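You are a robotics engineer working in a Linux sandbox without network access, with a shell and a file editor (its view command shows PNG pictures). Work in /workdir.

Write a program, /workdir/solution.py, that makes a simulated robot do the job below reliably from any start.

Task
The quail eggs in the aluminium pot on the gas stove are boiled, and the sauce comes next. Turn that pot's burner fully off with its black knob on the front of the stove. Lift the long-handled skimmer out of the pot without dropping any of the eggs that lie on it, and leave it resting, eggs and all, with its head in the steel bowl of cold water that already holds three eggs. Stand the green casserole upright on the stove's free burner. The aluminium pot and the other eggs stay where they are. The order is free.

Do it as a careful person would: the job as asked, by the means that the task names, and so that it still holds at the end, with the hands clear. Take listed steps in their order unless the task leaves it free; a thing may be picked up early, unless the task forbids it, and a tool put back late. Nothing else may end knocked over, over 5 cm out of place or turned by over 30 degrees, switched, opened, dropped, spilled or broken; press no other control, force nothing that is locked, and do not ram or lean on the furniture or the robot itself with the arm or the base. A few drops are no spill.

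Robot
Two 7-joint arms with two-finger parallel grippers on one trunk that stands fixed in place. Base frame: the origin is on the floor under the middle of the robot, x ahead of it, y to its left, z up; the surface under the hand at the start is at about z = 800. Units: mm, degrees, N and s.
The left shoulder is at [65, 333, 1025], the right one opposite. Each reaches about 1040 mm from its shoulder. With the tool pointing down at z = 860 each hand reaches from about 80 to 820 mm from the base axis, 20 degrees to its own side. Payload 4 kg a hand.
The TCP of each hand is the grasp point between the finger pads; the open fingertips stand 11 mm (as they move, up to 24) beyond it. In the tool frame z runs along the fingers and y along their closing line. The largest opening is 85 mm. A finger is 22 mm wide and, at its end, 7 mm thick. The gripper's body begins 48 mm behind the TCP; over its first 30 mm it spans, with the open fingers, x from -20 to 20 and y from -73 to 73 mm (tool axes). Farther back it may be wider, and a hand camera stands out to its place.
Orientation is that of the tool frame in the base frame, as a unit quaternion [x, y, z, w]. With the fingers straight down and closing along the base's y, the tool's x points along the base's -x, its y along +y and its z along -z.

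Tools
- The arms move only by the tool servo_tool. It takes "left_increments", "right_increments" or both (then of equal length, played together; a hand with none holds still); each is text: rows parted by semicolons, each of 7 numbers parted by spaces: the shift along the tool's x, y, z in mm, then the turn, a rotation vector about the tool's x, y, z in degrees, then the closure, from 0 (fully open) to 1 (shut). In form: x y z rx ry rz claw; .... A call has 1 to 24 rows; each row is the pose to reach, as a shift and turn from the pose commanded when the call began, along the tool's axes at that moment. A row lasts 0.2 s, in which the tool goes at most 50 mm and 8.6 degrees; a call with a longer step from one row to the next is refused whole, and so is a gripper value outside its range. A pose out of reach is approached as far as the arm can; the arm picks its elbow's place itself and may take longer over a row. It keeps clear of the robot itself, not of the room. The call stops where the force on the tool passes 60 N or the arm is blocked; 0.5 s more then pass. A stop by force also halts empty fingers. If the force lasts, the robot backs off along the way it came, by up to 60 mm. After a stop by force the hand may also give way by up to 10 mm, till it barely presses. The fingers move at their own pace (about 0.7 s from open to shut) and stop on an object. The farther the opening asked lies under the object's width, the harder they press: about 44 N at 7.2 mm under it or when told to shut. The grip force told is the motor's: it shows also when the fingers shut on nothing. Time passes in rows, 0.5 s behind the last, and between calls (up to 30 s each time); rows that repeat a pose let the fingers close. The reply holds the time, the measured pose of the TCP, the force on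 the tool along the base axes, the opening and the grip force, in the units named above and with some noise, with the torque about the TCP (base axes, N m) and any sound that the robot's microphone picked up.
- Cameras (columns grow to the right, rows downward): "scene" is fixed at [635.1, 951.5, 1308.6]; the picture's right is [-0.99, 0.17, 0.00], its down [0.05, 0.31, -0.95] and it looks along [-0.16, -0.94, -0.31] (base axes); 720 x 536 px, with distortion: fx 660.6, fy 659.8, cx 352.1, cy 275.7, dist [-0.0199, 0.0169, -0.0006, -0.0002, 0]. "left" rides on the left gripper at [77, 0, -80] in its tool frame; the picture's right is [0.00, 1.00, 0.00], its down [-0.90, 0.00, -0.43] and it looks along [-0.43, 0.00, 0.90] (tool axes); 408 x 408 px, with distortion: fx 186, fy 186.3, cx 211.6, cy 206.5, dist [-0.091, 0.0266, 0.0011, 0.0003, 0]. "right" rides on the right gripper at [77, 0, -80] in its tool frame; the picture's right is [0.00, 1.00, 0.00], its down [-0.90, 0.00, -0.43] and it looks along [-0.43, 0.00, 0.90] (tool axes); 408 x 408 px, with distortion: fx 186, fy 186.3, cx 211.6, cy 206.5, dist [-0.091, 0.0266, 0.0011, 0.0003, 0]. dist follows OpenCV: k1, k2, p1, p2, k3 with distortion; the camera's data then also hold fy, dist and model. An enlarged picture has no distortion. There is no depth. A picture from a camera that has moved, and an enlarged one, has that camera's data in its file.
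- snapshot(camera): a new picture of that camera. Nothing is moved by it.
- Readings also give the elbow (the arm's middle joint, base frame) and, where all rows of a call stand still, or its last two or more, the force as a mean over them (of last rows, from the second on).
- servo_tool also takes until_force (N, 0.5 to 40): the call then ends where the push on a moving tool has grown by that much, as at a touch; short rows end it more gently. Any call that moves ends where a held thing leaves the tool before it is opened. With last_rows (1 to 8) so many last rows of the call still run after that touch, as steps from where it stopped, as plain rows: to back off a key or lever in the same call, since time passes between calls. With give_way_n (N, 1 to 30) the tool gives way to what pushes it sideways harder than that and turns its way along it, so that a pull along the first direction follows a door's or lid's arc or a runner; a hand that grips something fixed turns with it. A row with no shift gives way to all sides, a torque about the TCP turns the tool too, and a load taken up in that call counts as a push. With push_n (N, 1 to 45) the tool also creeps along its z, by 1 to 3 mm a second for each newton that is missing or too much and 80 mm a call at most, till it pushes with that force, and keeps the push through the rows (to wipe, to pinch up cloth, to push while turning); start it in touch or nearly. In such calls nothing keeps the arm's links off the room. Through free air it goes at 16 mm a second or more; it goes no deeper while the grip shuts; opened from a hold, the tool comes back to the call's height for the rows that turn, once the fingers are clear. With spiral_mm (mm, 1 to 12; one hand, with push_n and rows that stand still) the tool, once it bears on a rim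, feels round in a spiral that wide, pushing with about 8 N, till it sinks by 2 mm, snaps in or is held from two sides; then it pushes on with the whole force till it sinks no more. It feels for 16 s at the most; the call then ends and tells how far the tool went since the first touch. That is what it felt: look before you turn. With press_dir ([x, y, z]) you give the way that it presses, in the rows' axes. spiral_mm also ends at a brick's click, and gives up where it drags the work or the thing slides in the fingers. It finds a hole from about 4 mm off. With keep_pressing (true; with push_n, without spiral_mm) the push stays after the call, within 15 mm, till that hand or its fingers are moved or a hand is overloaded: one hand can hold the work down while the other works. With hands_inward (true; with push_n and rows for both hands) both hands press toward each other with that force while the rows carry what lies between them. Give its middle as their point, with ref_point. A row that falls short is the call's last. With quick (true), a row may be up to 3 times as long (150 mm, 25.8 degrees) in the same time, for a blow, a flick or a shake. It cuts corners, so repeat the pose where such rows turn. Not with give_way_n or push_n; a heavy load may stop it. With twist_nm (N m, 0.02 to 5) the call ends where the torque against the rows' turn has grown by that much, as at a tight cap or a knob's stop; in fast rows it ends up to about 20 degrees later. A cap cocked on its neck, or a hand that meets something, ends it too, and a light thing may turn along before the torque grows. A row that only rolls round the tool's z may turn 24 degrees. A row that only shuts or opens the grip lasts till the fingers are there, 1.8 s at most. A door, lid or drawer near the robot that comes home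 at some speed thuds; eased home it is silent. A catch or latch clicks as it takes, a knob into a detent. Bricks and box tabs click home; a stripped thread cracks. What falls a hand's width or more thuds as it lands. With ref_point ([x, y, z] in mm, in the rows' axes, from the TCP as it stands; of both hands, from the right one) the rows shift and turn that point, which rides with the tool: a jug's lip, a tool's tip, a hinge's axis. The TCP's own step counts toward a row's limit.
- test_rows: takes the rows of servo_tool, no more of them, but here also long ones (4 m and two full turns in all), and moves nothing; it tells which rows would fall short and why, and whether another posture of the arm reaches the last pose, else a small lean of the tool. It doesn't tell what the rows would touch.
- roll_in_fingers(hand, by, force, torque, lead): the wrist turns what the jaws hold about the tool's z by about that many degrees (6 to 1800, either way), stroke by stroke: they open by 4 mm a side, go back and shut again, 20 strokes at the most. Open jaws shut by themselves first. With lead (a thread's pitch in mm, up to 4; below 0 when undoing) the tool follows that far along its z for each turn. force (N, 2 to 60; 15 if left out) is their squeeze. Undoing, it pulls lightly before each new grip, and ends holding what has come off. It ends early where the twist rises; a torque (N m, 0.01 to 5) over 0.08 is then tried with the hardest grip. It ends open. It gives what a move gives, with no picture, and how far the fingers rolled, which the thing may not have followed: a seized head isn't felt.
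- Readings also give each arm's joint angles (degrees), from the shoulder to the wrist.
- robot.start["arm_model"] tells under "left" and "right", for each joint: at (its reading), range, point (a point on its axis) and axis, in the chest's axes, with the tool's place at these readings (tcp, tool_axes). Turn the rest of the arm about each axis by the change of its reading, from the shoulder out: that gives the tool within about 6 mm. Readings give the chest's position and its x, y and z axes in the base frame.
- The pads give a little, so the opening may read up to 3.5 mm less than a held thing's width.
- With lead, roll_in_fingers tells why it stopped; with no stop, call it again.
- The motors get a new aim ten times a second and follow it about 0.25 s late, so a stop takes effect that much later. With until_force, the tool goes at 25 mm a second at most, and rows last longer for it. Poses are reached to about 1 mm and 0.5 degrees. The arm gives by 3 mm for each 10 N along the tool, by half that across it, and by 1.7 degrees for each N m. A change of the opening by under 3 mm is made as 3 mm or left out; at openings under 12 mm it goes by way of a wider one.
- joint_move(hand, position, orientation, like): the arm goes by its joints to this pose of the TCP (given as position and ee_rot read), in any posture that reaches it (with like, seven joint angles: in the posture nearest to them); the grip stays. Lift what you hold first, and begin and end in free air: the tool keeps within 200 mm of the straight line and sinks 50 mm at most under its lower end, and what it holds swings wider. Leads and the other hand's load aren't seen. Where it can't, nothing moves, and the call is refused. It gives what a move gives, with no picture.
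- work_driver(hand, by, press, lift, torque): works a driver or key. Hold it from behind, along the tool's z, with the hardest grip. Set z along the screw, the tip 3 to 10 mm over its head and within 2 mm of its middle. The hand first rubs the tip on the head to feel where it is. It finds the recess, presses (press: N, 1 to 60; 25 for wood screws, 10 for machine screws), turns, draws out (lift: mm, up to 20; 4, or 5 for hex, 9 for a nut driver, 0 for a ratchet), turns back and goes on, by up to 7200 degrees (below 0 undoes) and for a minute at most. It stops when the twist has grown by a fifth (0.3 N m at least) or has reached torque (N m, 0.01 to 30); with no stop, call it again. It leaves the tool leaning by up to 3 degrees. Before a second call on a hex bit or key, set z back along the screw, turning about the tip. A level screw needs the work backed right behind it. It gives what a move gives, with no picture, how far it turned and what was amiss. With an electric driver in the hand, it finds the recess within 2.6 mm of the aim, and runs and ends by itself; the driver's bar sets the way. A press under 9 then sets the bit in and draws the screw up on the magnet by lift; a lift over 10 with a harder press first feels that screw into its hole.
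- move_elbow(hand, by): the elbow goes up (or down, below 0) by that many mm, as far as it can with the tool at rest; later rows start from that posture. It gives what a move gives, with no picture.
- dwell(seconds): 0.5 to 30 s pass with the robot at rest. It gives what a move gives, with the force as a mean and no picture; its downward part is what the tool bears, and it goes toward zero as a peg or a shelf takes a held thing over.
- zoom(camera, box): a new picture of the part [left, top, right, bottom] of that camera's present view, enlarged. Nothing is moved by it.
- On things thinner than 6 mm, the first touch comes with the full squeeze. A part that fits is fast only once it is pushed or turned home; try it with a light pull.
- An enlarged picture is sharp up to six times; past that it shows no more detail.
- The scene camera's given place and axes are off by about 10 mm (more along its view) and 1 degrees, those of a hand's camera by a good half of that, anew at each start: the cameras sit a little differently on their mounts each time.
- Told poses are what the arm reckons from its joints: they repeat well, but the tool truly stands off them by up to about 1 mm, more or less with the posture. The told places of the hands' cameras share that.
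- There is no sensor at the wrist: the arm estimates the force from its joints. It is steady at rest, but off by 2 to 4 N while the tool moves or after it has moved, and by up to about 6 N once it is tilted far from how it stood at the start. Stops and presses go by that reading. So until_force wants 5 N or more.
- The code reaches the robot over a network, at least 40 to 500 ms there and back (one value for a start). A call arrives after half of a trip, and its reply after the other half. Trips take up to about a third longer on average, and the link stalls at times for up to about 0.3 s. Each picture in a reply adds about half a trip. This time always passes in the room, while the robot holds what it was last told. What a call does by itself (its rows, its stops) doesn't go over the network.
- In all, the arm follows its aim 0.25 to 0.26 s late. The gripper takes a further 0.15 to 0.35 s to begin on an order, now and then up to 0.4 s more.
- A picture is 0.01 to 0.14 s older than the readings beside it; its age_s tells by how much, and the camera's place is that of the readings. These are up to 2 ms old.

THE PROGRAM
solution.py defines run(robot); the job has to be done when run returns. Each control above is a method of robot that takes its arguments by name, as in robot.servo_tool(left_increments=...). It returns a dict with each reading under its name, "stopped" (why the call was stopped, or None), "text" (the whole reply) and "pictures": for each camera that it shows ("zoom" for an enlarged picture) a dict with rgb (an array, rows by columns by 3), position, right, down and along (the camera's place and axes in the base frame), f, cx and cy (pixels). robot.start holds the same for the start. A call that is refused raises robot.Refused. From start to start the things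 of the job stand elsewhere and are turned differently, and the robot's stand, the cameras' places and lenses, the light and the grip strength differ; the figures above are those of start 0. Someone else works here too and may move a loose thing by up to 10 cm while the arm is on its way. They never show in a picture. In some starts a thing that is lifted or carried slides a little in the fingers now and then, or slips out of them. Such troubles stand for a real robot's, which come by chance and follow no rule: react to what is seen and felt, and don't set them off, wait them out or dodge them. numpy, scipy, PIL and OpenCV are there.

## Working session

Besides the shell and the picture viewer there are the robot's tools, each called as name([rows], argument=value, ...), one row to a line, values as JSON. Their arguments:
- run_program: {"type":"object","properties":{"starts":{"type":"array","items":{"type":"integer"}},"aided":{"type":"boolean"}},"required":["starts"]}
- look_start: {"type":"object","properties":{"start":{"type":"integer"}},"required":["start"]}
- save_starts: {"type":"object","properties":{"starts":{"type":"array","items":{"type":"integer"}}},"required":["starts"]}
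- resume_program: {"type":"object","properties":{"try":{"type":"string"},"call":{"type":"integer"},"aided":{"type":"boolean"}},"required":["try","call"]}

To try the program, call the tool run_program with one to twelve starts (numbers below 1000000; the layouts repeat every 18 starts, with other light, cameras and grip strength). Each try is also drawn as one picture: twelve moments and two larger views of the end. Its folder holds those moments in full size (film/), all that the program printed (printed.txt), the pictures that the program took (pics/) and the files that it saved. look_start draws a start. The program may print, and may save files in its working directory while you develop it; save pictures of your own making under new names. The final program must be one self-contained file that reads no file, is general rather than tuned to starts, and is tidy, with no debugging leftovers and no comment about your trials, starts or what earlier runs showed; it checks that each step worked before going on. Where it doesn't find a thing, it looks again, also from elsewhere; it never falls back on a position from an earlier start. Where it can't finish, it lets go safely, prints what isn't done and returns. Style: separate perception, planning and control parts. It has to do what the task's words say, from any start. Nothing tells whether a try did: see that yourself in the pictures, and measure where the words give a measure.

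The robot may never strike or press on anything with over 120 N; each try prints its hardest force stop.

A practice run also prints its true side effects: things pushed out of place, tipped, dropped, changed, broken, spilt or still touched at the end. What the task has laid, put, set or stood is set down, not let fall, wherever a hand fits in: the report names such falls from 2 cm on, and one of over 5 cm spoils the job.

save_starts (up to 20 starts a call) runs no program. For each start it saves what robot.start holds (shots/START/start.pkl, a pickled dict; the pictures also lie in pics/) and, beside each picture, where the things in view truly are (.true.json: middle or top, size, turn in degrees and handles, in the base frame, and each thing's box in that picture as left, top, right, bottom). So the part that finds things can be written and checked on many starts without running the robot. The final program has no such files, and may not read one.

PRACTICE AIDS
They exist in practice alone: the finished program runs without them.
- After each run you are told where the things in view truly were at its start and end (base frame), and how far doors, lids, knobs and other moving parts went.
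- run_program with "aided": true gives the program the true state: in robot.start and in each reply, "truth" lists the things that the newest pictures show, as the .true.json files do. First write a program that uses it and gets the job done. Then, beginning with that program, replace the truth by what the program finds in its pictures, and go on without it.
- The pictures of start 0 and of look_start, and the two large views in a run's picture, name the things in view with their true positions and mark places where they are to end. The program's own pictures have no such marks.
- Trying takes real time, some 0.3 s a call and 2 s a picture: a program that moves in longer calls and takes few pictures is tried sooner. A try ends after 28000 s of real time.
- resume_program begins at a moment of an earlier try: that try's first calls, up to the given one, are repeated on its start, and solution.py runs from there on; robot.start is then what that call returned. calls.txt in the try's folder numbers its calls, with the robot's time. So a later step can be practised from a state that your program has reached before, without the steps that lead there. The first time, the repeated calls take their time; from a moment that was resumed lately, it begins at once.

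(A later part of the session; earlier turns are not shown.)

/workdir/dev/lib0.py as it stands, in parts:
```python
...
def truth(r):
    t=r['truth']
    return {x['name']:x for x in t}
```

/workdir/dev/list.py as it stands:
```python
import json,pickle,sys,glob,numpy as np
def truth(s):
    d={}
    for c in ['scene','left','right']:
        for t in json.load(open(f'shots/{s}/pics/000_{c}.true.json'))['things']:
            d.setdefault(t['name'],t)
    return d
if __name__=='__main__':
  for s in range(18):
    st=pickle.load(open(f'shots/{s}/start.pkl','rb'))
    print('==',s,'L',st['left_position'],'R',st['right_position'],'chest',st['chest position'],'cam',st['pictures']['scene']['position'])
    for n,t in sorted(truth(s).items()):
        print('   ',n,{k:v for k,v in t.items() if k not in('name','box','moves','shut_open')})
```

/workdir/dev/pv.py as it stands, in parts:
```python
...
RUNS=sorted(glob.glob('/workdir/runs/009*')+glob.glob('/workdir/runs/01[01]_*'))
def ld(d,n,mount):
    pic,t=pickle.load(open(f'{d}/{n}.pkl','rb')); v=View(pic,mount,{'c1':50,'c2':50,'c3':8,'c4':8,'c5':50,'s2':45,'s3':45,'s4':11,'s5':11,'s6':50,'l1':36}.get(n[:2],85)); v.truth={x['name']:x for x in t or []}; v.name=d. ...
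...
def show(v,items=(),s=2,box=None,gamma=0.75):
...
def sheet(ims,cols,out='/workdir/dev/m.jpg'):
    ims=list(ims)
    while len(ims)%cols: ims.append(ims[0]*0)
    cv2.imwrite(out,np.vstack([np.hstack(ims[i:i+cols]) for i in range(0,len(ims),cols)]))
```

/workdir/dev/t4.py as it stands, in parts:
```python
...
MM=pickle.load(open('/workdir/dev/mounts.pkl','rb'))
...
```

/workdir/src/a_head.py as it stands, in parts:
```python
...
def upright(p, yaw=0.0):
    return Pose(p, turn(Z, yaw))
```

```bash
cd /workdir; cat src/c_see.py src/c_things.py; cat dev/pv.py
```

```text
# ---------------------------------------------------------------------------------------------
# Perception: pictures, outline search and outline fitting
# ---------------------------------------------------------------------------------------------

class View:
    """A hand camera's picture. mount is the error of the camera's told pose, in its own axes."""

    def __init__(self, picture, mount, opening):
        self.rgb = np.asarray(picture["rgb"], np.float32)
        self.told = Pose(picture["position"], Rotation.from_matrix(np.column_stack(
            [picture["right"], picture["down"], picture["along"]])).as_matrix())
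        self.focal = np.array([picture["f"], picture.get("fy", picture["f"])], float)
        self.middle = np.array([picture["cx"], picture["cy"]], float)
        self.dist = np.array(picture.get("dist", np.zeros(5)), float)
        self.mount, self.opening = mount, opening
        self.light = np.log(self.rgb.mean(2) + 25)

    @property
    def camera(self):
        return self.told.nudged(self.mount)

    def project(self, points):
        """Pixels of the points, and whether they lie in the picture and clear of the gripper."""
        q = self.camera.inverse().at(points)
        x, y = np.moveaxis(np.clip(q[..., :2] / np.maximum(q[..., 2:], 1), -2, 2), -1, 0)
        k1, k2, p1, p2, k3 = self.dist
        r2 = x * x + y * y
        k = 1 + r2 * (k1 + r2 * (k2 + r2 * k3))
        pixels = np.stack([x * k + 2 * p1 * x * y + p2 * (r2 + 2 * x * x),
                           y * k + p1 * (r2 + 2 * y * y) + 2 * p2 * x * y], -1)
        pixels = pixels * self.focal + self.middle
        inside = np.all((pixels > 3) & (pixels < np.array(self.light.shape[::-1]) - 4), -1)
        aside = np.abs(x) - self.opening / 250
        clear = (y < 0.12) | ((aside < -0.06) & (y < 0.62)) | ((aside > 1.5 * y) & (y < 0.45))
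        return pixels, inside & clear & (q[..., 2] > 1)

    def rays(self, pixels):
        matrix = np.array([[self.focal[0], 0, self.middle[0]],
                           [0, self.focal[1], self.middle[1]], [0, 0, 1]])
        flat = cv2.undistortPoints(np.reshape(pixels, (-1, 1, 2)).astype(float), matrix, self.dist)
        return unit(np.c_[flat[:, 0], np.ones(len(flat))]) @ self.camera.R.T

    def at_height(self, pixels, z):
        eye, rays = self.camera.p, self.rays(pixels)
        return eye + rays * (z - eye[2]) / np.minimum(rays[:, 2:], -1e-3)

    def scale(self, point):
        """Pixels to the mm at that point."""
        return self.focal[0] / np.linalg.norm(point - self.camera.p)


def sample(image, pixels):
    grid = pixels.reshape(-1, pixels.shape[-2], 2).astype(np.float32)
    parts = [cv2.remap(image, grid[i:i + 30000], None, cv2.INTER_LINEAR, None, cv2.BORDER_REPLICATE)
             for i in range(0, len(grid), 30000)]
    return np.concatenate(parts).reshape(pixels.shape[:-1] + image.shape[2:])


def silhouette(outline, pose, eye, shifts=0.0):
    """The outline's points as seen from the eye, with the direction across the edge at each."""
    points = pose.at(outline.points) + shifts
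    across = unit(np.cross(points - eye, outline.tangents @ pose.R.T))
    return points + across * outline.bulge(across @ pose.R)[..., None], across


def agreement(view, outline, pose, shifts, step):
    """For each shift of the pose, how well the picture's edges run along the outline (0 to 1)."""
    blur = max(0.8, 0.45 * step * view.scale(pose.p + shifts.mean(0)))
    light = cv2.GaussianBlur(view.light, (0, 0), blur)
    slope = np.dstack(np.gradient(light)[::-1]) * blur
    slope /= np.sqrt((slope ** 2).sum(2, keepdims=True) + 0.04 ** 2)
    points, across = silhouette(outline, pose, view.camera.p, shifts[:, None])
    pixels, visible = view.project(points)
    along = unit(view.project(points + outline.tangents @ pose.R.T)[0] - pixels)
    normal = np.stack([-along[..., 1], along[..., 0]], -1)
    normal *= np.sign(((view.project(points + across)[0] - pixels) * normal).sum(-1, keepdims=True))
    rise = (sample(slope, pixels) * normal).sum(-1)
    match = np.where(outline.signs == 0, rise ** 4, outline.signs * rise ** 3)
    return (match * visible).sum(1) / np.maximum(visible.sum(1), 0.7 * len(outline.points))


def search(views, outline, poses, reach, step, count=1):
    """The best distinct poses among those given, each shifted over a level grid."""
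    gx, gy = (np.arange(-r, r + 1e-6, step) for r in np.broadcast_to(reach, 2))
    shifts = np.stack(np.meshgrid(gx, gy, [0.0]), -1).reshape(-1, 3)
    scores = np.array([np.mean([agreement(v, outline, pose, shifts, step) for v in views], 0)
                       for pose in poses])
    best, found = scores.max(0), []
    while len(found) < count and best.max() > 0:
        i = best.argmax()
        found.append(poses[scores[:, i].argmax()].shifted(shifts[i]))
        best[np.linalg.norm(shifts - shifts[i], axis=1) < 4 * step] = 0
    return found


@dataclass
class Edges:
    """Edges found in one view: for outline points, the plane through the camera that holds each."""
    view: View
    outline: Outline
    planes: np.ndarray
    noise: float
    looked_for: int
    chosen: np.ndarray


def find_edges(view, outline, pose, reach):
    """Looks across the outline, up to reach mm to either side, for the nearest strong edge."""
    camera, scale = view.camera, view.scale(pose.at(outline.points.mean(0)))
    points, across = silhouette(outline, pose, camera.p)
    tangents = outline.tangents @ pose.R.T
    reach = max(reach, 2 / scale)
    step = 0.5 / scale
    offsets = np.arange(-reach - 8 * step, reach + 8 * step, step)
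    strip = points[:, None] + offsets[:, None] * across[:, None]
    profile = np.mean([sample(view.light, view.project(strip + side / scale * tangents[:, None])[0])
                       for side in (-2, -1, 0, 1, 2)], 0)
    rise = gaussian_filter1d(profile, 2, axis=1, order=1)
    rise = np.where(outline.signs[:, None] == 0, np.abs(rise), rise * outline.signs[:, None])
    peak = (rise > np.roll(rise, 1, 1)) & (rise >= np.roll(rise, -1, 1)) & (rise > 0.008)
    merit = peak * np.sqrt(np.abs(rise)) * np.maximum(1 - 0.5 * (offsets / reach) ** 2, 0)
    merit[:, np.abs(offsets) > reach] = 0
    visible = view.project(points)[1]
    chosen = np.flatnonzero(visible & (merit.max(1) > 0))
    i = merit[chosen].argmax(1)
    low, top, high = (rise[chosen, i + k] for k in (-1, 0, 1))
    found = offsets[i] + 0.5 * step * (low - high) / (low - 2 * top + high)
    rays = points[chosen] + found[:, None] * across[chosen] - camera.p
    planes = unit(np.cross(rays, tangents[chosen])) @ camera.R
    return Edges(view, outline.part(chosen), planes, np.hypot(0.6, 0.5 / scale), int(visible.sum()), chosen)


def misfit(edges, pose, mount):
    """How far the outline at that pose lies from each edge, in units of the edges' noise."""
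    seen = edges.view.told.nudged(mount).inverse() @ pose
    apart = (seen.at(edges.outline.points) * edges.planes).sum(1)
    return (apart + edges.outline.bulge(edges.planes @ seen.R)) / edges.noise


@dataclass
class Fit:
    pose: Pose
    support: float  # the share of the outline's visible points that lie on an edge
    mount: np.ndarray


def fit(views, outline, pose, freedom, reaches=(7, 4, 2.5, 2), calibrate=False):
    """Moves the pose, within its freedom (a spread for each of 6 axes), onto the pictures' edges.

    With calibrate, the camera's mounting error is found along with the pose.
    """
    shared = views[0].mount
    before = shared.copy()
    spread = np.r_[freedom, MOUNT_SPREAD * calibrate]
    free = spread > 0
    state = np.r_[np.zeros(6), shared]

    def residuals(values, found, slack):
        state[free] = values
        moved = pose.nudged(state[:6])
        errors = np.concatenate([misfit(e, moved, state[6:]) for e in found]) / slack
        robust = np.sign(errors) * np.sqrt(np.log1p(errors ** 2)) * slack
        return np.r_[robust * 0.4, values / spread[free]]

    for reach in reaches:
        edges = [find_edges(view, outline, pose.nudged(state[:6]), reach) for view in views]
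        state[free] = least_squares(residuals, state[free], args=(edges, max(1, reach / 3)),
                                    max_nfev=15).x
        shared[:] = state[6:]
    shared[:] = before
    result = pose.nudged(state[:6])
    hits = sum((np.abs(misfit(e, result, state[6:])) < 1.6).sum() for e in edges)
    looked_for = max(sum(e.looked_for for e in edges), 0.4 * len(outline.points) * len(views))
    return Fit(result, hits / looked_for, state[6:].copy())


# ---------------------------------------------------------------------------------------------
# Perception: the things of the job
# ---------------------------------------------------------------------------------------------

def best_fit(views, outline, candidates, freedom, least, reaches=(7, 4, 2.5, 2)):
    """The pose of the best supported candidate, or None if none has the least support."""
    fits = [fit(views, outline, pose, freedom, reaches) for pose in candidates]
    best = max(fits, key=lambda f: f.support, default=None)
    return best.pose if best and best.support >= least else None


def find_burner(view, around):
    candidates = search([view], BURNER.part(slice(0, None, 3)), [upright(around)], (180, 260), 5, 3)
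    return best_fit([view], BURNER, candidates, [20, 20, 8, 0, 0, 0], 0.6)


def survey_stove(views, burner):
    """The stove's pose from views at several rolls, which also give the camera's mounting error."""
    pose = upright([*burner.p[:2], COUNTER_Z])
    for outline, freedom, reaches in ((BURNER.part(slice(0, 108)), [20, 20, 0, 0, 0, 0], (18, 12, 7)),
                                      (STOVE, [20, 20, 0, 0, 0, 5], (10, 6, 3)),
                                      (STOVE, [20, 20, 2, 0, 0, 5], (4, 2.5, 2))):
        found = fit(views, outline, pose, freedom, reaches, calibrate=True)
        pose, views[0].mount[:] = found.pose, found.mount
    return pose if found.support > 0.65 else None


def find_casserole(view, around, reach):
    """The casserole, standing at the height of the given place and within reach of it."""
    poses = [upright(around, yaw) for yaw in range(0, 180, 12)]
    candidates = search([view], CASSEROLE.part(slice(0, None, 2)), poses, reach, 8, 3)
    return best_fit([view], CASSEROLE, candidates, [15, 15, 1, 0, 0, 12], 0.68, (12, 7, 4, 2.5))


def find_bowl(view, around, reach, casserole=None):
    candidates = search([view], BOWL, [upright(around)], reach, 4, 4)
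    if casserole:
        candidates = [c for c in candidates if np.linalg.norm(c.p - casserole.p) > 150]
    return best_fit([view], BOWL, candidates, [10, 10, 1.5, 0.7, 0.7, 0], 0.6)


def find_carton(view, counter_z):
    """The place of the carton, told by its yellow cap on a red top, or None."""
    red, green, blue = np.moveaxis(view.rgb + 1, -1, 0)
    yellow = (red > 110) & (green > 0.66 * red) & (blue < 0.62 * green)
    scarlet = (red > 70) & (green < 0.55 * red) & (blue < 0.6 * red)
    count, labels, stats, middles = cv2.connectedComponentsWithStats(yellow.astype(np.uint8))
    best, most = None, 0
    for i in range(1, count):
        cap = view.at_height(middles[i], counter_z + CARTON_HEIGHT)[0]
        area = stats[i, cv2.CC_STAT_AREA] / view.scale(cap) ** 2
        if 150 < area < 2500:
            around = cap + heading(np.arange(0, 360, 10)) * 22 - Z * 15
            share = sample(scarlet.astype(np.float32), view.project(around)[0]).mean()
            if share > max(most, 0.25):
                best, most = np.array([*cap[:2], counter_z]), share
    return best


def flame_area(view, stove):
    """The area in mm2 of blue flame that shows under the pot."""
    middle = stove.at(LIT_BURNER + Z * 115)
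    ring_points = middle + heading(np.arange(0, 360, 20)) * 65
    pixels = view.project(np.r_[ring_points - Z * 12, ring_points + Z * 15])[0]
    region = cv2.fillConvexPoly(np.zeros(view.light.shape, np.uint8),
                                cv2.convexHull(pixels.astype(np.int32)), 1) > 0
    if not region.any():
        return 0.0
    colours = view.rgb[region] + 10
    blueness = colours[:, 2] / colours[:, 0]
    flame = (blueness > 1.35 * np.median(blueness)) & (colours[:, 2] > 110)
    return flame.sum() / view.scale(middle) ** 2


def find_skimmer_in_pot(views, stove):
    """The skimmer as it leans on the pot's rim; the first view is the one from above."""
    pot = stove.at(LIT_BURNER)
    poses = [upright(pot, yaw) @ SKIMMER_IN_POT for yaw in np.arange(-160, -74, 4)]
    candidates = search(views[:1], HANDLE, poses, 42, 3, 4)
    return best_fit(views, HANDLE, candidates, [8, 8, 8, 1.5, 1.5, 4], 0.6, (9, 6, 4, 2.5, 2))


def find_held_skimmer(view, expected):
    """The held skimmer, which may have slid along the pads or swung between them."""
    normal = np.cross(ALONG_GRIP, Y)
    poses = [expected @ Pose(ALONG_GRIP * slide, turn(normal, swing))
             for slide in (-30, -15, 0, 12) for swing in np.arange(-16, 16.1, 0.8)]
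    scores = [agreement(view, HEAD, pose, np.zeros((1, 3)), 5)[0] for pose in poses]
    candidates = [expected] + [poses[i] for i in np.argsort(scores)[-3:]]
    return best_fit([view], HEAD, candidates, [6, 3, 3, 2, 1, 3], 0.7, (6, 4, 2.5, 2))


import sys,glob,pickle,os,time
for f in sorted(glob.glob('/workdir/src/[abc]*.py')): exec(compile(open(f).read(),f,'exec'))
np.set_printoptions(precision=1,suppress=True,linewidth=170)
RUNS=sorted(glob.glob('/workdir/runs/009*')+glob.glob('/workdir/runs/01[01]_*'))
def ld(d,n,mount):
    pic,t=pickle.load(open(f'{d}/{n}.pkl','rb')); v=View(pic,mount,{'c1':50,'c2':50,'c3':8,'c4':8,'c5':50,'s2':45,'s3':45,'s4':11,'s5':11,'s6':50,'l1':36}.get(n[:2],85)); v.truth={x['name']:x for x in t or []}; v.name=d.split('/')[-1]+'/'+n; return v
def T0(d): return {x['name']:x for x in pickle.load(open(d+'/log.pkl','rb'))[0][2]['truth']}
def show(v,items=(),s=2,box=None,gamma=0.75):
    l,t,r,b=box or (0,0,*v.light.shape[::-1])
    im=(255*(v.rgb[:,:,::-1]/255)**gamma).astype(np.uint8)
    im=cv2.warpAffine(im,np.array([[s,0,-l*s],[0,s,-t*s]],float),(int((r-l)*s),int((b-t)*s)),flags=cv2.INTER_CUBIC)
    for k,(o,p) in enumerate(items):
        uv,ok=v.project(silhouette(o,p,v.camera.p)[0])
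        for q,g in zip((uv-[l,t])*s,ok):
            if np.abs(q).max()<5000: cv2.circle(im,(int(q[0]*16),int(q[1]*16)),20,[(0,0,255),(0,255,0),(255,0,255),(255,255,0)][k%4] if g else (255,0,0),-1,cv2.LINE_AA,4)
    cv2.putText(im,v.name,(3,14),0,0.5,(0,255,255),1)
    return im
def sheet(ims,cols,out='/workdir/dev/m.jpg'):
    ims=list(ims)
    while len(ims)%cols: ims.append(ims[0]*0)
    cv2.imwrite(out,np.vstack([np.hstack(ims[i:i+cols]) for i in range(0,len(ims),cols)]))
```

```bash
cd /workdir; cat dev/lib0.py dev/e7.py
```

```text
import pickle, time, os, sys
import numpy as np, cv2
from scipy.spatial.transform import Rotation as Rot
def unit(v):
    v=np.asarray(v,float); return v/np.linalg.norm(v)
CAM_P=np.array([77.,0,-80]); TILT=np.radians(25.55)
CAM_R=np.array([[0,1,0],[-np.cos(TILT),0,-np.sin(TILT)],[-np.sin(TILT),0,np.cos(TILT)]]).T
def look_pose(eye,target,down):
    a=unit(np.subtract(target,eye)); d=np.array(down,float); d=unit(d-a*(a@d)); r=np.cross(d,a)
    R=np.column_stack([r,d,a])@CAM_R.T
    return np.array(eye,float)-R@CAM_P,R
def frame(z,x):
    z=unit(z); x=np.array(x,float); x=unit(x-z*(z@x)); return np.column_stack([x,np.cross(z,x),z])
def rot(axis,deg): return Rot.from_rotvec(unit(axis)*np.radians(deg)).as_matrix()
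DOWN=frame([0,0,-1],[-1,0,0])
class Ctl:
    def __init__(s,robot):
        s.r=robot; s.last=robot.start; s.n=0
        s.grip={h:(0. if robot.start[h+'_gripper_width']>80 else (1. if robot.start[h+'_grasp_force']>10 else 1-robot.start[h+'_gripper_width']/85)) for h in('left','right')}
    def pose(s,h): return np.array(s.last[h+'_position'],float),Rot.from_quat(s.last[h+'_ee_rot']).as_matrix()
    def rows(s,h,poses):
        p0,R0=s.pose(h)
        return ';'.join(' '.join('%.3f'%v for v in [*(R0.T@(p-p0)),*Rot.from_matrix(R0.T@R).as_rotvec(degrees=True),s.grip[h]]) for p,R in poses)
    def interp(s,a,b,step,ang,n=None):
        rv=Rot.from_matrix(a[1].T@b[1]).as_rotvec()
        n=n or max(1,int(np.ceil(max(np.linalg.norm(b[0]-a[0])/step,np.degrees(np.linalg.norm(rv))/ang))))
        return [(a[0]+(b[0]-a[0])*k/n,a[1]@Rot.from_rotvec(rv*k/n).as_matrix()) for k in range(1,n+1)]
    def play(s,h,poses,**kw):
        for i in range(0,len(poses),24):
            s.last=s.r.servo_tool(**{h+'_increments':s.rows(h,poses[i:i+24])},**kw)
            if s.last['stopped']:
                print('STOP',s.last['stopped']); break
        return s.last
    def move(s,h,p,R,step=35,ang=6,**kw):
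        p=np.array(p,float)
        r=s.play(h,s.interp(s.pose(h),(p,R),step,ang),**kw)
        q,Q=s.pose(h)
        print(h,'at',q,'err %.1f %.1f'%(np.linalg.norm(q-p),np.degrees(Rot.from_matrix(Q.T@R).magnitude())),'F',r[h+'_force'],'M',r[h+'_moment'],'w',r[h+'_gripper_width'],r[h+'_grasp_force'],'J',r[h+'_joint angles'])
        return r
    def setgrip(s,h,g,n=1):
        s.grip[h]=g; r=s.play(h,[s.pose(h)]*n)
        print(h,'grip',r[h+'_gripper_width'],r[h+'_grasp_force'],r[h+'_force'],r[h+'_moment']); return r
    def save(s,name,r,key):
        pic=r['pictures'][key]
        pickle.dump((pic,r.get('truth')),open(name+'.pkl','wb')); cv2.imwrite(name+'.png',pic['rgb'][:,:,::-1]); return pic
    def snap(s,cam,name): return s.save(name,s.r.snapshot(camera=cam),cam)
    def zoom(s,cam,box,name): return s.save(name,s.r.zoom(camera=cam,box=[int(b) for b in box]),'zoom')
def truth(r):
    t=r['truth']
    return {x['name']:x for x in t}
class Spy:
    def __init__(s,r): s.r=r; s.start=r.start; s.Refused=r.Refused; s.n=0; s.T={}; s.log=[]; s.see(r.start,'start')
    def see(s,r,name):
        s.log.append((s.n,name,{k:v for k,v in r.items() if k!='pictures'}))
        for t in r.get('truth',[]):
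            if t['name'] in('skimmer','steel bowl','green casserole','single cream carton','aluminium pot','left burner knob','right burner'):
                o=s.T.get(t['name']); s.T[t['name']]=t
                key=lambda t:[t.get(k) for k in('centre','yaw','tilt','now')]
                if o and key(o)!=key(t): print('   #',s.n,name,r.get('t'),t['name'],key(t))
        if 'sound' in r['text'].lower() or 'heard' in r['text'].lower() or 'left the' in r['text']: print('   TEXT',[l for l in r['text'].split('\n') if not l.startswith(('left_','right_','chest','t:'))])
    def __getattr__(s,name):
        def f(**kw):
            r=getattr(s.r,name)(**kw); s.n+=1; s.see(r,name); return r
        return f
def grasp(cc,phi,lean=26):
    n=np.array([np.cos(np.radians(phi)),np.sin(np.radians(phi)),0]); t=np.array([-n[1],n[0],0])
    z=-(n*np.sin(np.radians(lean))+np.array([0,0,1])*np.cos(np.radians(lean)))
    return cc+n*106+[0,0,96],frame(z,t)
def sk(head,psi,pitch):
    u=np.array([np.cos(np.radians(psi)),np.sin(np.radians(psi)),0]); w=np.array([-u[1],u[0],0]); Z=np.array([0,0,1.])
    Q=rot(w,pitch)
    a=Q@(u*np.cos(np.radians(24))+Z*np.sin(np.radians(24)))
    return np.array(head)+Q@(u*255+Z*149),frame(-a,w)
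def run(robot):
    sys.stdout=open('dbg.txt','w'); robot=Spy(robot)
    try: job(robot)
    finally: sys.stdout.flush(); sys.stdout=sys.__stdout__; pickle.dump(robot.log,open('log.pkl','wb'))
def job(robot):
    c=Ctl(robot); T=robot.T; h='right'
    B=np.array(T['right burner']['top'])*[1,1,0]
    c.move('left',[330,430,1150],DOWN@rot([0,0,1],-20))
    c.move(h,*look_pose(B+[-300,0,1180],B+[0,0,900],[1,0,0])); c.snap(h,'v1')
    c.move(h,*look_pose(B+[-140,-20,1260],B+[-40,-60,900],[0,-1,0])); c.snap(h,'v2')
    c.move(h,*look_pose(B+[-50,-20,1200],B+[0,0,900],[-1,0,0])); c.snap(h,'v3')
    c.move(h,*look_pose(B+[-110,150,1370],B+[-40,230,1000],[-1,0,0])); c.snap(h,'v4'); c.zoom(h,[111,106,311,306],'v4z')
    c.move(h,*look_pose(B+[-300,180,1220],B+[-200,368,900],[-0.3,-0.6,-1])); c.snap(h,'v5'); c.zoom(h,[111,106,311,306],'v5z')
    c.move(h,*look_pose(B+[-330,60,1160],B+[-240,368,870],[0,0,-1])); c.snap(h,'v6'); c.zoom(h,[141,136,281,276],'v6z')
    k=B+[-239,368,851]
    c.grip['left']=1-36/85
    c.move('left',k+[0,6,200],DOWN); c.snap('left','l1')
    c.move('left',k+[0,6,70],DOWN,step=20); c.snap(h,'v7')
    c.move('left',k+[0,6,6],DOWN,step=4)
    c.grip['left']=1-22/85
    c.move('left',k+[0,0,6],DOWN,step=2)
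    c.setgrip('left',1-6/85)
    Q=rot([1,0,0],4); c.move('left',k+Q@[0,0,6],Q@DOWN,ang=1)
    c.setgrip('left',1-30/85)
    c.move('left',k+[0,0,150],DOWN,step=15); c.zoom(h,[141,136,281,276],'v8z');c.snap(h,'v8')
    c.grip['left']=0
    c.move('left',[350,480,1150],DOWN@rot([0,0,1],-20))
    def cas():
        t=T['green casserole']; return np.r_[t['centre'][:2],800],(t['yaw']+90+135)%180-135
    cc,phi=cas(); p,R=grasp(cc,phi)
    c.move(h,p-R[:,2]*190,R); c.snap(h,'c0')
    c.grip[h]=1-50/85
    for i in range(2):
        cc,phi=cas(); p,R=grasp(cc,phi)
        c.move(h,p-R[:,2]*70,R); c.snap(h,'c1')
        if np.linalg.norm(cas()[0]-cc)<3: break
    c.move(h,p,R,step=12); c.snap(h,'c2')
    c.setgrip(h,1)
    c.move(h,p+[0,0,50],R,step=6)
    c.move(h,p+[0,0,125],R,step=15); c.snap(h,'c3')
    if c.last['right_gripper_width']<2: robot.dwell(seconds=2); c.snap(h,'drop'); return
    a=cc+[0,0,125]; e=B+[-205,-90,975]
    c.move(h,*grasp(a,phi))
    c.play(h,[grasp(a+(e-a)*t,phi+(-180-phi)*t) for t in np.linspace(0,1,int(abs(-180-phi)/5)+2)[1:]])
    p,R=grasp(B+[0,0,928],180)
    c.move(h,p+[-20,-60,50],R,step=20)
    c.move(h,p+[0,0,40],R,step=20); c.snap(h,'c4')
    if c.last['right_gripper_width']<2: robot.dwell(seconds=2); c.snap(h,'drop'); return
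    c.move(h,p+[0,0,-5],R,step=3,until_force=6)
    c.setgrip(h,1-50/85)
    p,R=c.pose(h); c.move(h,p-R[:,2]*120,R,step=15); c.snap(h,'c5')
    q,Q=c.pose(h); c.move(h,q+[-30,-40,60],Q)
    c.grip[h]=0
    c.move(h,*look_pose(B+[-110,150,1370],B+[-40,230,1000],[-1,0,0])); c.zoom(h,[111,106,311,306],'s0z')
    c.move(h,*look_pose(B+[-60,40,1330],B+[-50,230,1050],[-1,0,0])); c.zoom(h,[111,106,311,306],'s1z')
    for i in range(2):
        t=T['skimmer']; psi=t['yaw']; head=np.r_[t['centre'][:2],956]-115*np.array([np.cos(np.radians(psi)),np.sin(np.radians(psi)),0])
        p,R=sk(head,psi,0)
        c.grip[h]=1-45/85
        c.move(h,p-R[:,2]*110,R); c.last=robot.move_elbow(hand=h,by=200); print(c.last['right_joint angles'])
        c.zoom(h,[131,126,291,286],'s2z')
        if t['centre']==T['skimmer']['centre']: break
    c.move(h,p,R,step=10); c.snap(h,'s3')
    c.setgrip(h,1-20/85); c.setgrip(h,1)
    c.move(h,p+[0,0,20],R,step=3)
    c.move(h,p+[0,0,115],R,step=8); c.snap(h,'s4'); c.zoom(h,[151,146,271,266],'s4z')
    if c.last['right_gripper_width']<2: robot.dwell(seconds=2); c.snap(h,'drop'); return
    def bowl(): return np.r_[T['steel bowl']['centre'][:2],0]
    b=bowl(); ps=-90+np.degrees(np.arcsin((400-b[0])/590))
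    c.move('left',*look_pose(b+[0,230,1180],b+[0,0,900],[0,0,-1])); c.snap('left','l2')
    a=head+[0,0,115]; e=bowl()+[0,0,1071]
    ts=np.linspace(0,1,25)[1:]; ts=ts*ts*(3-2*ts)
    c.play(h,[sk(a+(e-a)*t,psi+(ps-psi)*t,0) for t in ts])
    c.move(h,*sk(bowl()+[0,0,920],ps,0),step=12); c.snap(h,'s5'); c.zoom(h,[141,136,281,276],'s5z'); c.zoom('left',[131,126,291,286],'l5z')
    u=np.array([np.cos(np.radians(ps)),np.sin(np.radians(ps)),0])
    c.move(h,*sk(bowl()+[0,0,900],ps,0),step=12)
    c.move(h,*sk(bowl()-u*22+[0,0,850],ps,9),step=5,ang=1); c.zoom('left',[131,126,291,286],'l6z')
    for z in (842,838,834):
        c.move(h,*sk(bowl()-u*25+[0,0,z],ps,12),step=2,ang=1)
    c.setgrip(h,1-20/85); c.setgrip(h,1-35/85); c.setgrip(h,1-50/85)
    p,R=c.pose(h); c.move(h,p-R[:,2]*100,R,step=10); c.zoom('left',[131,126,291,286],'lend'); c.snap(h,'s6')
```

```bash
cd /workdir; cat dev/t4.py; echo ------; cat dev/t5.py; echo -----; cat dev/t2.py; echo ----; cat dev/kin.py; echo ---; cat dev/tab.py; python dev/tab.py; ls runs/011_start11; ls shots
```

```text
exec(open('/workdir/dev/pv.py').read())
MM=pickle.load(open('/workdir/dev/mounts.pkl','rb'))
SUP=[]
_fit=fit
def fit(*a,**k):
    f=_fit(*a,**k); SUP.append(round(f.support,2)); return f
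def sup():
    s=sorted(SUP,reverse=True)[:3]; SUP.clear(); return [float(x) for x in s]
GRIP=Pose([0,0,0],axes(-turn(Y,-24)@X,Y))
def toolpose(v):
    T=np.radians(25.55); C=Pose([77,0,-80],np.array([[0,1,0],[-np.cos(T),0,-np.sin(T)],[-np.sin(T),0,np.cos(T)]]).T)
    return v.told@C.inverse()
if __name__=='__main__':
  for d in RUNS:
    m=MM[d]; T=T0(d); B=upright(np.r_[T['right burner']['top'][:2],800]); out=[d[-7:]]
    out+=['fl']+[round(float(flame_area(ld(d,n,m),B))) for n in ('v6','v7','v8')]
    for n in('c0','c1','c2'):
        v=ld(d,n,m); t=v.truth['green casserole']; c=np.array(t['centre'])-[0,0,65]; t0=time.time()
        p=find_casserole(v,c+[33,-41,0],120); out+=[n,None if p is None else np.r_[(p.p-c)[:2],wrap(p.yaw-t['yaw'],180)],sup()[0]]
    if os.path.exists(d+'/s5z.pkl'):
        u=heading(-121.); nom=Pose(np.r_[T['skimmer']['centre'][:2],1104]+140*u,turn(Z,-121)@turn(Y,-3))
        p=find_skimmer_in_pot([ld(d,n,m) for n in('s0z','s1z')],B); out+=['sk',p and nom.offset(p),sup()]
        for n in('s4z','s5z'):
            v=ld(d,n,m); e=toolpose(v)@GRIP.inverse(); p=find_held_skimmer(v,e@Pose([8,0,3.5],turn(np.cross(ALONG_GRIP,Y),5))); out+=[p and p.at(HEAD_MIDDLE)-e.at(HEAD_MIDDLE),sup()[0]]
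    print(*out)
------
__name__='x'; exec(open('/workdir/dev/t4.py').read())
import json
for s in range(18):
    st=pickle.load(open(f'/workdir/shots/{s}/start.pkl','rb')); T={}
    for f in glob.glob(f'/workdir/shots/{s}/pics/*.true.json'):
        j=json.load(open(f))
        for t in (j if isinstance(j,list) else j['things']): T[t['name']]=t
    d=[r for r in RUNS if r.endswith('start%d'%s)]; m=MM[d[0]] if d else np.zeros(6)
    v=View(st['pictures']['right'],m,85); t=time.time()
    c=find_casserole(v,np.array([360,-180,800]),(170,330)); out=[s,'cas',c and c.p[:2]-T['green casserole']['centre'][:2],sup(),round(time.time()-t,1)]
    b=find_bowl(v,np.array([360,150,800]),(170,360),c); out+=['bowl',b and b.p[:2]-T['steel bowl']['centre'][:2],sup()]
    k=find_carton(v,800); out+=['carton',k if k is None else k[:2]-T['single cream carton']['centre'][:2]]
    if d:
        d=d[0]
        for n in('v6','v6z','s5','s5z'):
            if os.path.exists(f'{d}/{n}.pkl'):
                w=ld(d,n,m); tb=np.array(w.truth.get('steel bowl',T['steel bowl'])['centre'])-[0,0,43]; b=find_bowl(w,tb+[30,-25,0],110); out+=[n,b and (b.p-tb)[:2],sup()[:2]]
    print(*out)
-----
exec(open('/workdir/dev/pv.py').read())
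MM=pickle.load(open('/workdir/dev/mounts.pkl','rb'))
for names,sz in ((('v1','v2','v3'),0),(('v1','v2','v3','v6z'),0),(('v1','v2','v3','v6z'),4),(('v1','v2','v3','v4z','v6z'),4)):
  E=[]; t=time.time()
  for d in RUNS:
    m=np.zeros(6); vs=[ld(d,n,m) for n in names]; B=upright(np.r_[T0(d)['right burner']['top'][:2],800])
    c=search(vs[:1],BURNER.part(slice(0,None,3)),[upright([780,-170,800])],(150,250),5,3)
    fs=[fit(vs[:1],BURNER,p,[20,20,8,0,0,0]) for p in c]
    f=fit(vs[:3],BURNER.part(slice(0,108)),upright(np.r_[fs[0].pose.p[:2],800]),[20,20,sz,0,0,0],(18,12,7),True); m[:]=f.mount
    f=fit(vs[:3],STOVE,f.pose,[20,20,sz,0,0,5],(8,4,3),True); m[:]=f.mount
    f=fit(vs,STOVE,upright(np.r_[f.pose.p[:2],800],f.pose.yaw),[20,20,sz,0,0,5],(5,3,2),True); m[:]=f.mount
    E.append(np.r_[f.pose.p-B.p,f.pose.at(KNOB_GRIP)-B.at(KNOB_GRIP),m-MM[d],f.support*10,[x.support*10 for x in (fs+fs)[:2]]])
  E=np.array(E); print(names,sz,(time.time()-t)/20); print(' mean',E.mean(0)); print(' std ',E.std(0)); print(' max ',E.max(0)); print(' min ',E.min(0))
----
import pickle,numpy as np
from scipy.spatial.transform import Rotation as Rot
from scipy.optimize import least_squares
class Kin:
    def __init__(s,start,h):
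        m=start['arm_model'][h]; c=np.array(start['chest position'])
        s.q0=np.array(m['at']); s.rng=np.array(m['range']); s.pt=np.array(m['point'])+c; s.ax=np.array(m['axis']); s.ax/=np.linalg.norm(s.ax,axis=1)[:,None]
        s.tcp=np.array(m['tcp'])+c; s.R0=Rot.from_matrix(np.array(m['tool_axes']).T).as_matrix()
    def fk(s,q,pts=False):
        R=np.eye(3); t=np.zeros(3); P=[]
        Rs=Rot.from_rotvec(s.ax*np.radians(q-s.q0)[:,None]).as_matrix()
        for i in range(7):
            P.append(R@s.pt[i]+t)
            t=t+R@(s.pt[i]-Rs[i]@s.pt[i]); R=R@Rs[i]
        return (R@s.tcp+t,R@s.R0)+((np.array(P),) if pts else ())
    def ik(s,p,R,q=None):
        q=s.q0 if q is None else np.array(q,float)
        def f(x):
            a,B=s.fk(x); return np.r_[a-p,300*Rot.from_matrix(B@R.T).as_rotvec(),0.01*(x-q)]
        r=least_squares(f,np.clip(q,s.rng[:,0]+1,s.rng[:,1]-1),bounds=(s.rng[:,0],s.rng[:,1]))
        return r.x,np.linalg.norm(r.fun[:6])
---
import sys; sys.path.insert(0,'dev')
from list import *
for s in map(int,sys.argv[1:]):
    d=truth(s)
    g=lambda n,k='centre': d[n][k] if n in d else None
    print(s,'knobL',g('left burner knob')[:2],g('left burner knob','now'),'sk',g('skimmer'),g('skimmer','yaw'),'bowl',g('steel bowl')[:2],'cas',g('green casserole')[:2],g('green casserole','yaw'),'carton',g('single cream carton'), set(d)-{'left burner knob','skimmer','steel bowl','green casserole','single cream carton','lid','right burner','right burner knob','aluminium pot','quail egg','pan support','burner cap'})
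c0.pkl
c0.png
c1.pkl
c1.png
c2.pkl
c2.png
c3.pkl
c3.png
c4.pkl
c4.png
c5.pkl
c5.png
calls.txt
dbg.txt
film
film.png
l1.pkl
l1.png
l2.pkl
l2.png
l5z.pkl
l5z.png
l6z.pkl
l6z.png
lend.pkl
lend.png
log.pkl
pics
printed.txt
s0z.pkl
s0z.png
s1z.pkl
s1z.png
s2z.pkl
s2z.png
s3.pkl
s3.png
s4.pkl
s4.png
s4z.pkl
s4z.png
s5.pkl
s5.png
s5z.pkl
s5z.png
s6.pkl
s6.png
solution.py
v1.pkl
v1.png
v2.pkl
v2.png
v3.pkl
v3.png
v4.pkl
v4.png
v4z.pkl
v4z.png
v5.pkl
v5.png
v5z.pkl
v5z.png
v6.pkl
v6.png
v6z.pkl
v6z.png
v7.pkl
v7.png
v8.pkl
v8.png
v8z.pkl
v8z.png
0
1
10
11
12
13
14
15
16
17
2
3
4
5
6
7
8
9
```

View /workdir/start0/pics/000_scene.png

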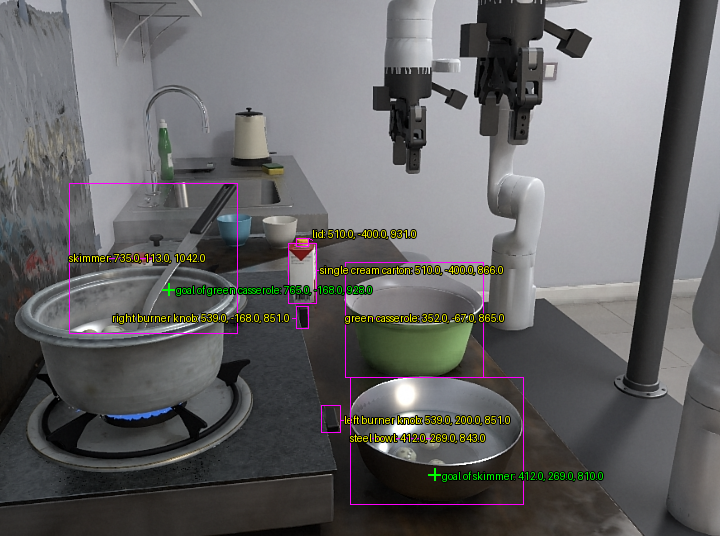

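```bash
cd /workdir; python dev/tab.py $(seq 0 17) | cut -c1-200; cat > dev/t6.py <<'E'
__name__='x'; exec(open('/workdir/dev/t4.py').read())
ims=[]
for d in RUNS[:12]:
    m=MM[d]
    v=ld(d,'c1',m); t=v.truth['green casserole']; c=np.array(t['centre'])-[0,0,65]
    ims.append(show(v,[(CASSEROLE,upright(c,t['yaw']))],s=1))
sheet(ims,4)
E
python dev/t6.py
```

```text
0 knobL [539.0, 200.0] 100.0 sk [735.0, 113.0, 1042.0] -121.0 bowl [412.0, 269.0] cas [352.0, -67.0] -110.0 carton [510.0, -400.0, 866.0] set()
1 knobL [539.0, 200.0] 100.0 sk [735.0, 113.0, 1042.0] -121.0 bowl [327.0, 101.0] cas [370.0, -228.0] 0.0 carton [510.0, -400.0, 866.0] set()
2 knobL [589.0, 150.0] 100.0 sk [785.0, 63.0, 1042.0] -121.0 bowl [403.0, 271.0] cas [382.0, -185.0] -3.0 carton None set()
3 knobL [539.0, 250.0] 100.0 sk [735.0, 163.0, 1042.0] -121.0 bowl [374.0, 371.0] cas [339.0, -126.0] -83.0 carton [510.0, -350.0, 866.0] set()
4 knobL [539.0, 200.0] 100.0 sk [735.0, 113.0, 1042.0] -121.0 bowl [406.0, 215.0] cas [380.0, -220.0] -90.0 carton [510.0, -400.0, 866.0] set()
5 knobL [589.0, 200.0] 100.0 sk [785.0, 113.0, 1042.0] -121.0 bowl [408.0, 340.0] cas [372.0, -154.0] -80.0 carton None set()
6 knobL [539.0, 200.0] 100.0 sk [735.0, 113.0, 1042.0] -121.0 bowl [368.0, 172.0] cas [328.0, -230.0] 0.0 carton [510.0, -400.0, 866.0] set()
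7 knobL [539.0, 200.0] 100.0 sk [735.0, 113.0, 1042.0] -121.0 bowl [348.0, 197.0] cas [318.0, -358.0] -81.0 carton None set()
8 knobL [539.0, 200.0] 100.0 sk [735.0, 113.0, 1042.0] -121.0 bowl [335.0, 109.0] cas [380.0, -220.0] -90.0 carton None set()
9 knobL [539.0, 200.0] 100.0 sk [735.0, 113.0, 1042.0] -121.0 bowl [376.0, 101.0] cas [380.0, -220.0] -90.0 carton [510.0, -400.0, 866.0] set()
10 knobL [589.0, 150.0] 100.0 sk [785.0, 63.0, 1042.0] -121.0 bowl [422.0, 190.0] cas [412.0, -176.0] 179.0 carton [560.0, -450.0, 866.0] set()
11 knobL [539.0, 250.0] 100.0 sk [735.0, 163.0, 1042.0] -121.0 bowl [418.0, 305.0] cas [316.0, -153.0] 102.0 carton [510.0, -350.0, 866.0] set()
12 knobL [539.0, 200.0] 100.0 sk [735.0, 113.0, 1042.0] -121.0 bowl [413.0, 337.0] cas [328.0, -76.0] 108.0 carton None {'gas stove'}
13 knobL [539.0, 200.0] 100.0 sk [735.0, 113.0, 1042.0] -121.0 bowl [357.0, 143.0] cas [380.0, -220.0] -90.0 carton [510.0, -400.0, 866.0] set()
14 knobL [539.0, 250.0] 100.0 sk [735.0, 163.0, 1042.0] -121.0 bowl [314.0, 266.0] cas [332.0, -255.0] 89.0 carton [510.0, -350.0, 866.0] set()
15 knobL [539.0, 150.0] 100.0 sk [735.0, 63.0, 1042.0] -121.0 bowl [321.0, 250.0] cas [365.0, -107.0] 93.0 carton None set()
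16 knobL [539.0, 200.0] 100.0 sk [735.0, 113.0, 1042.0] -121.0 bowl [315.0, 22.0] cas [299.0, -312.0] 92.0 carton None set()
17 knobL [539.0, 150.0] 100.0 sk [735.0, 63.0, 1042.0] -121.0 bowl [358.0, 129.0] cas [340.0, -206.0] -70.0 carton None set()
```

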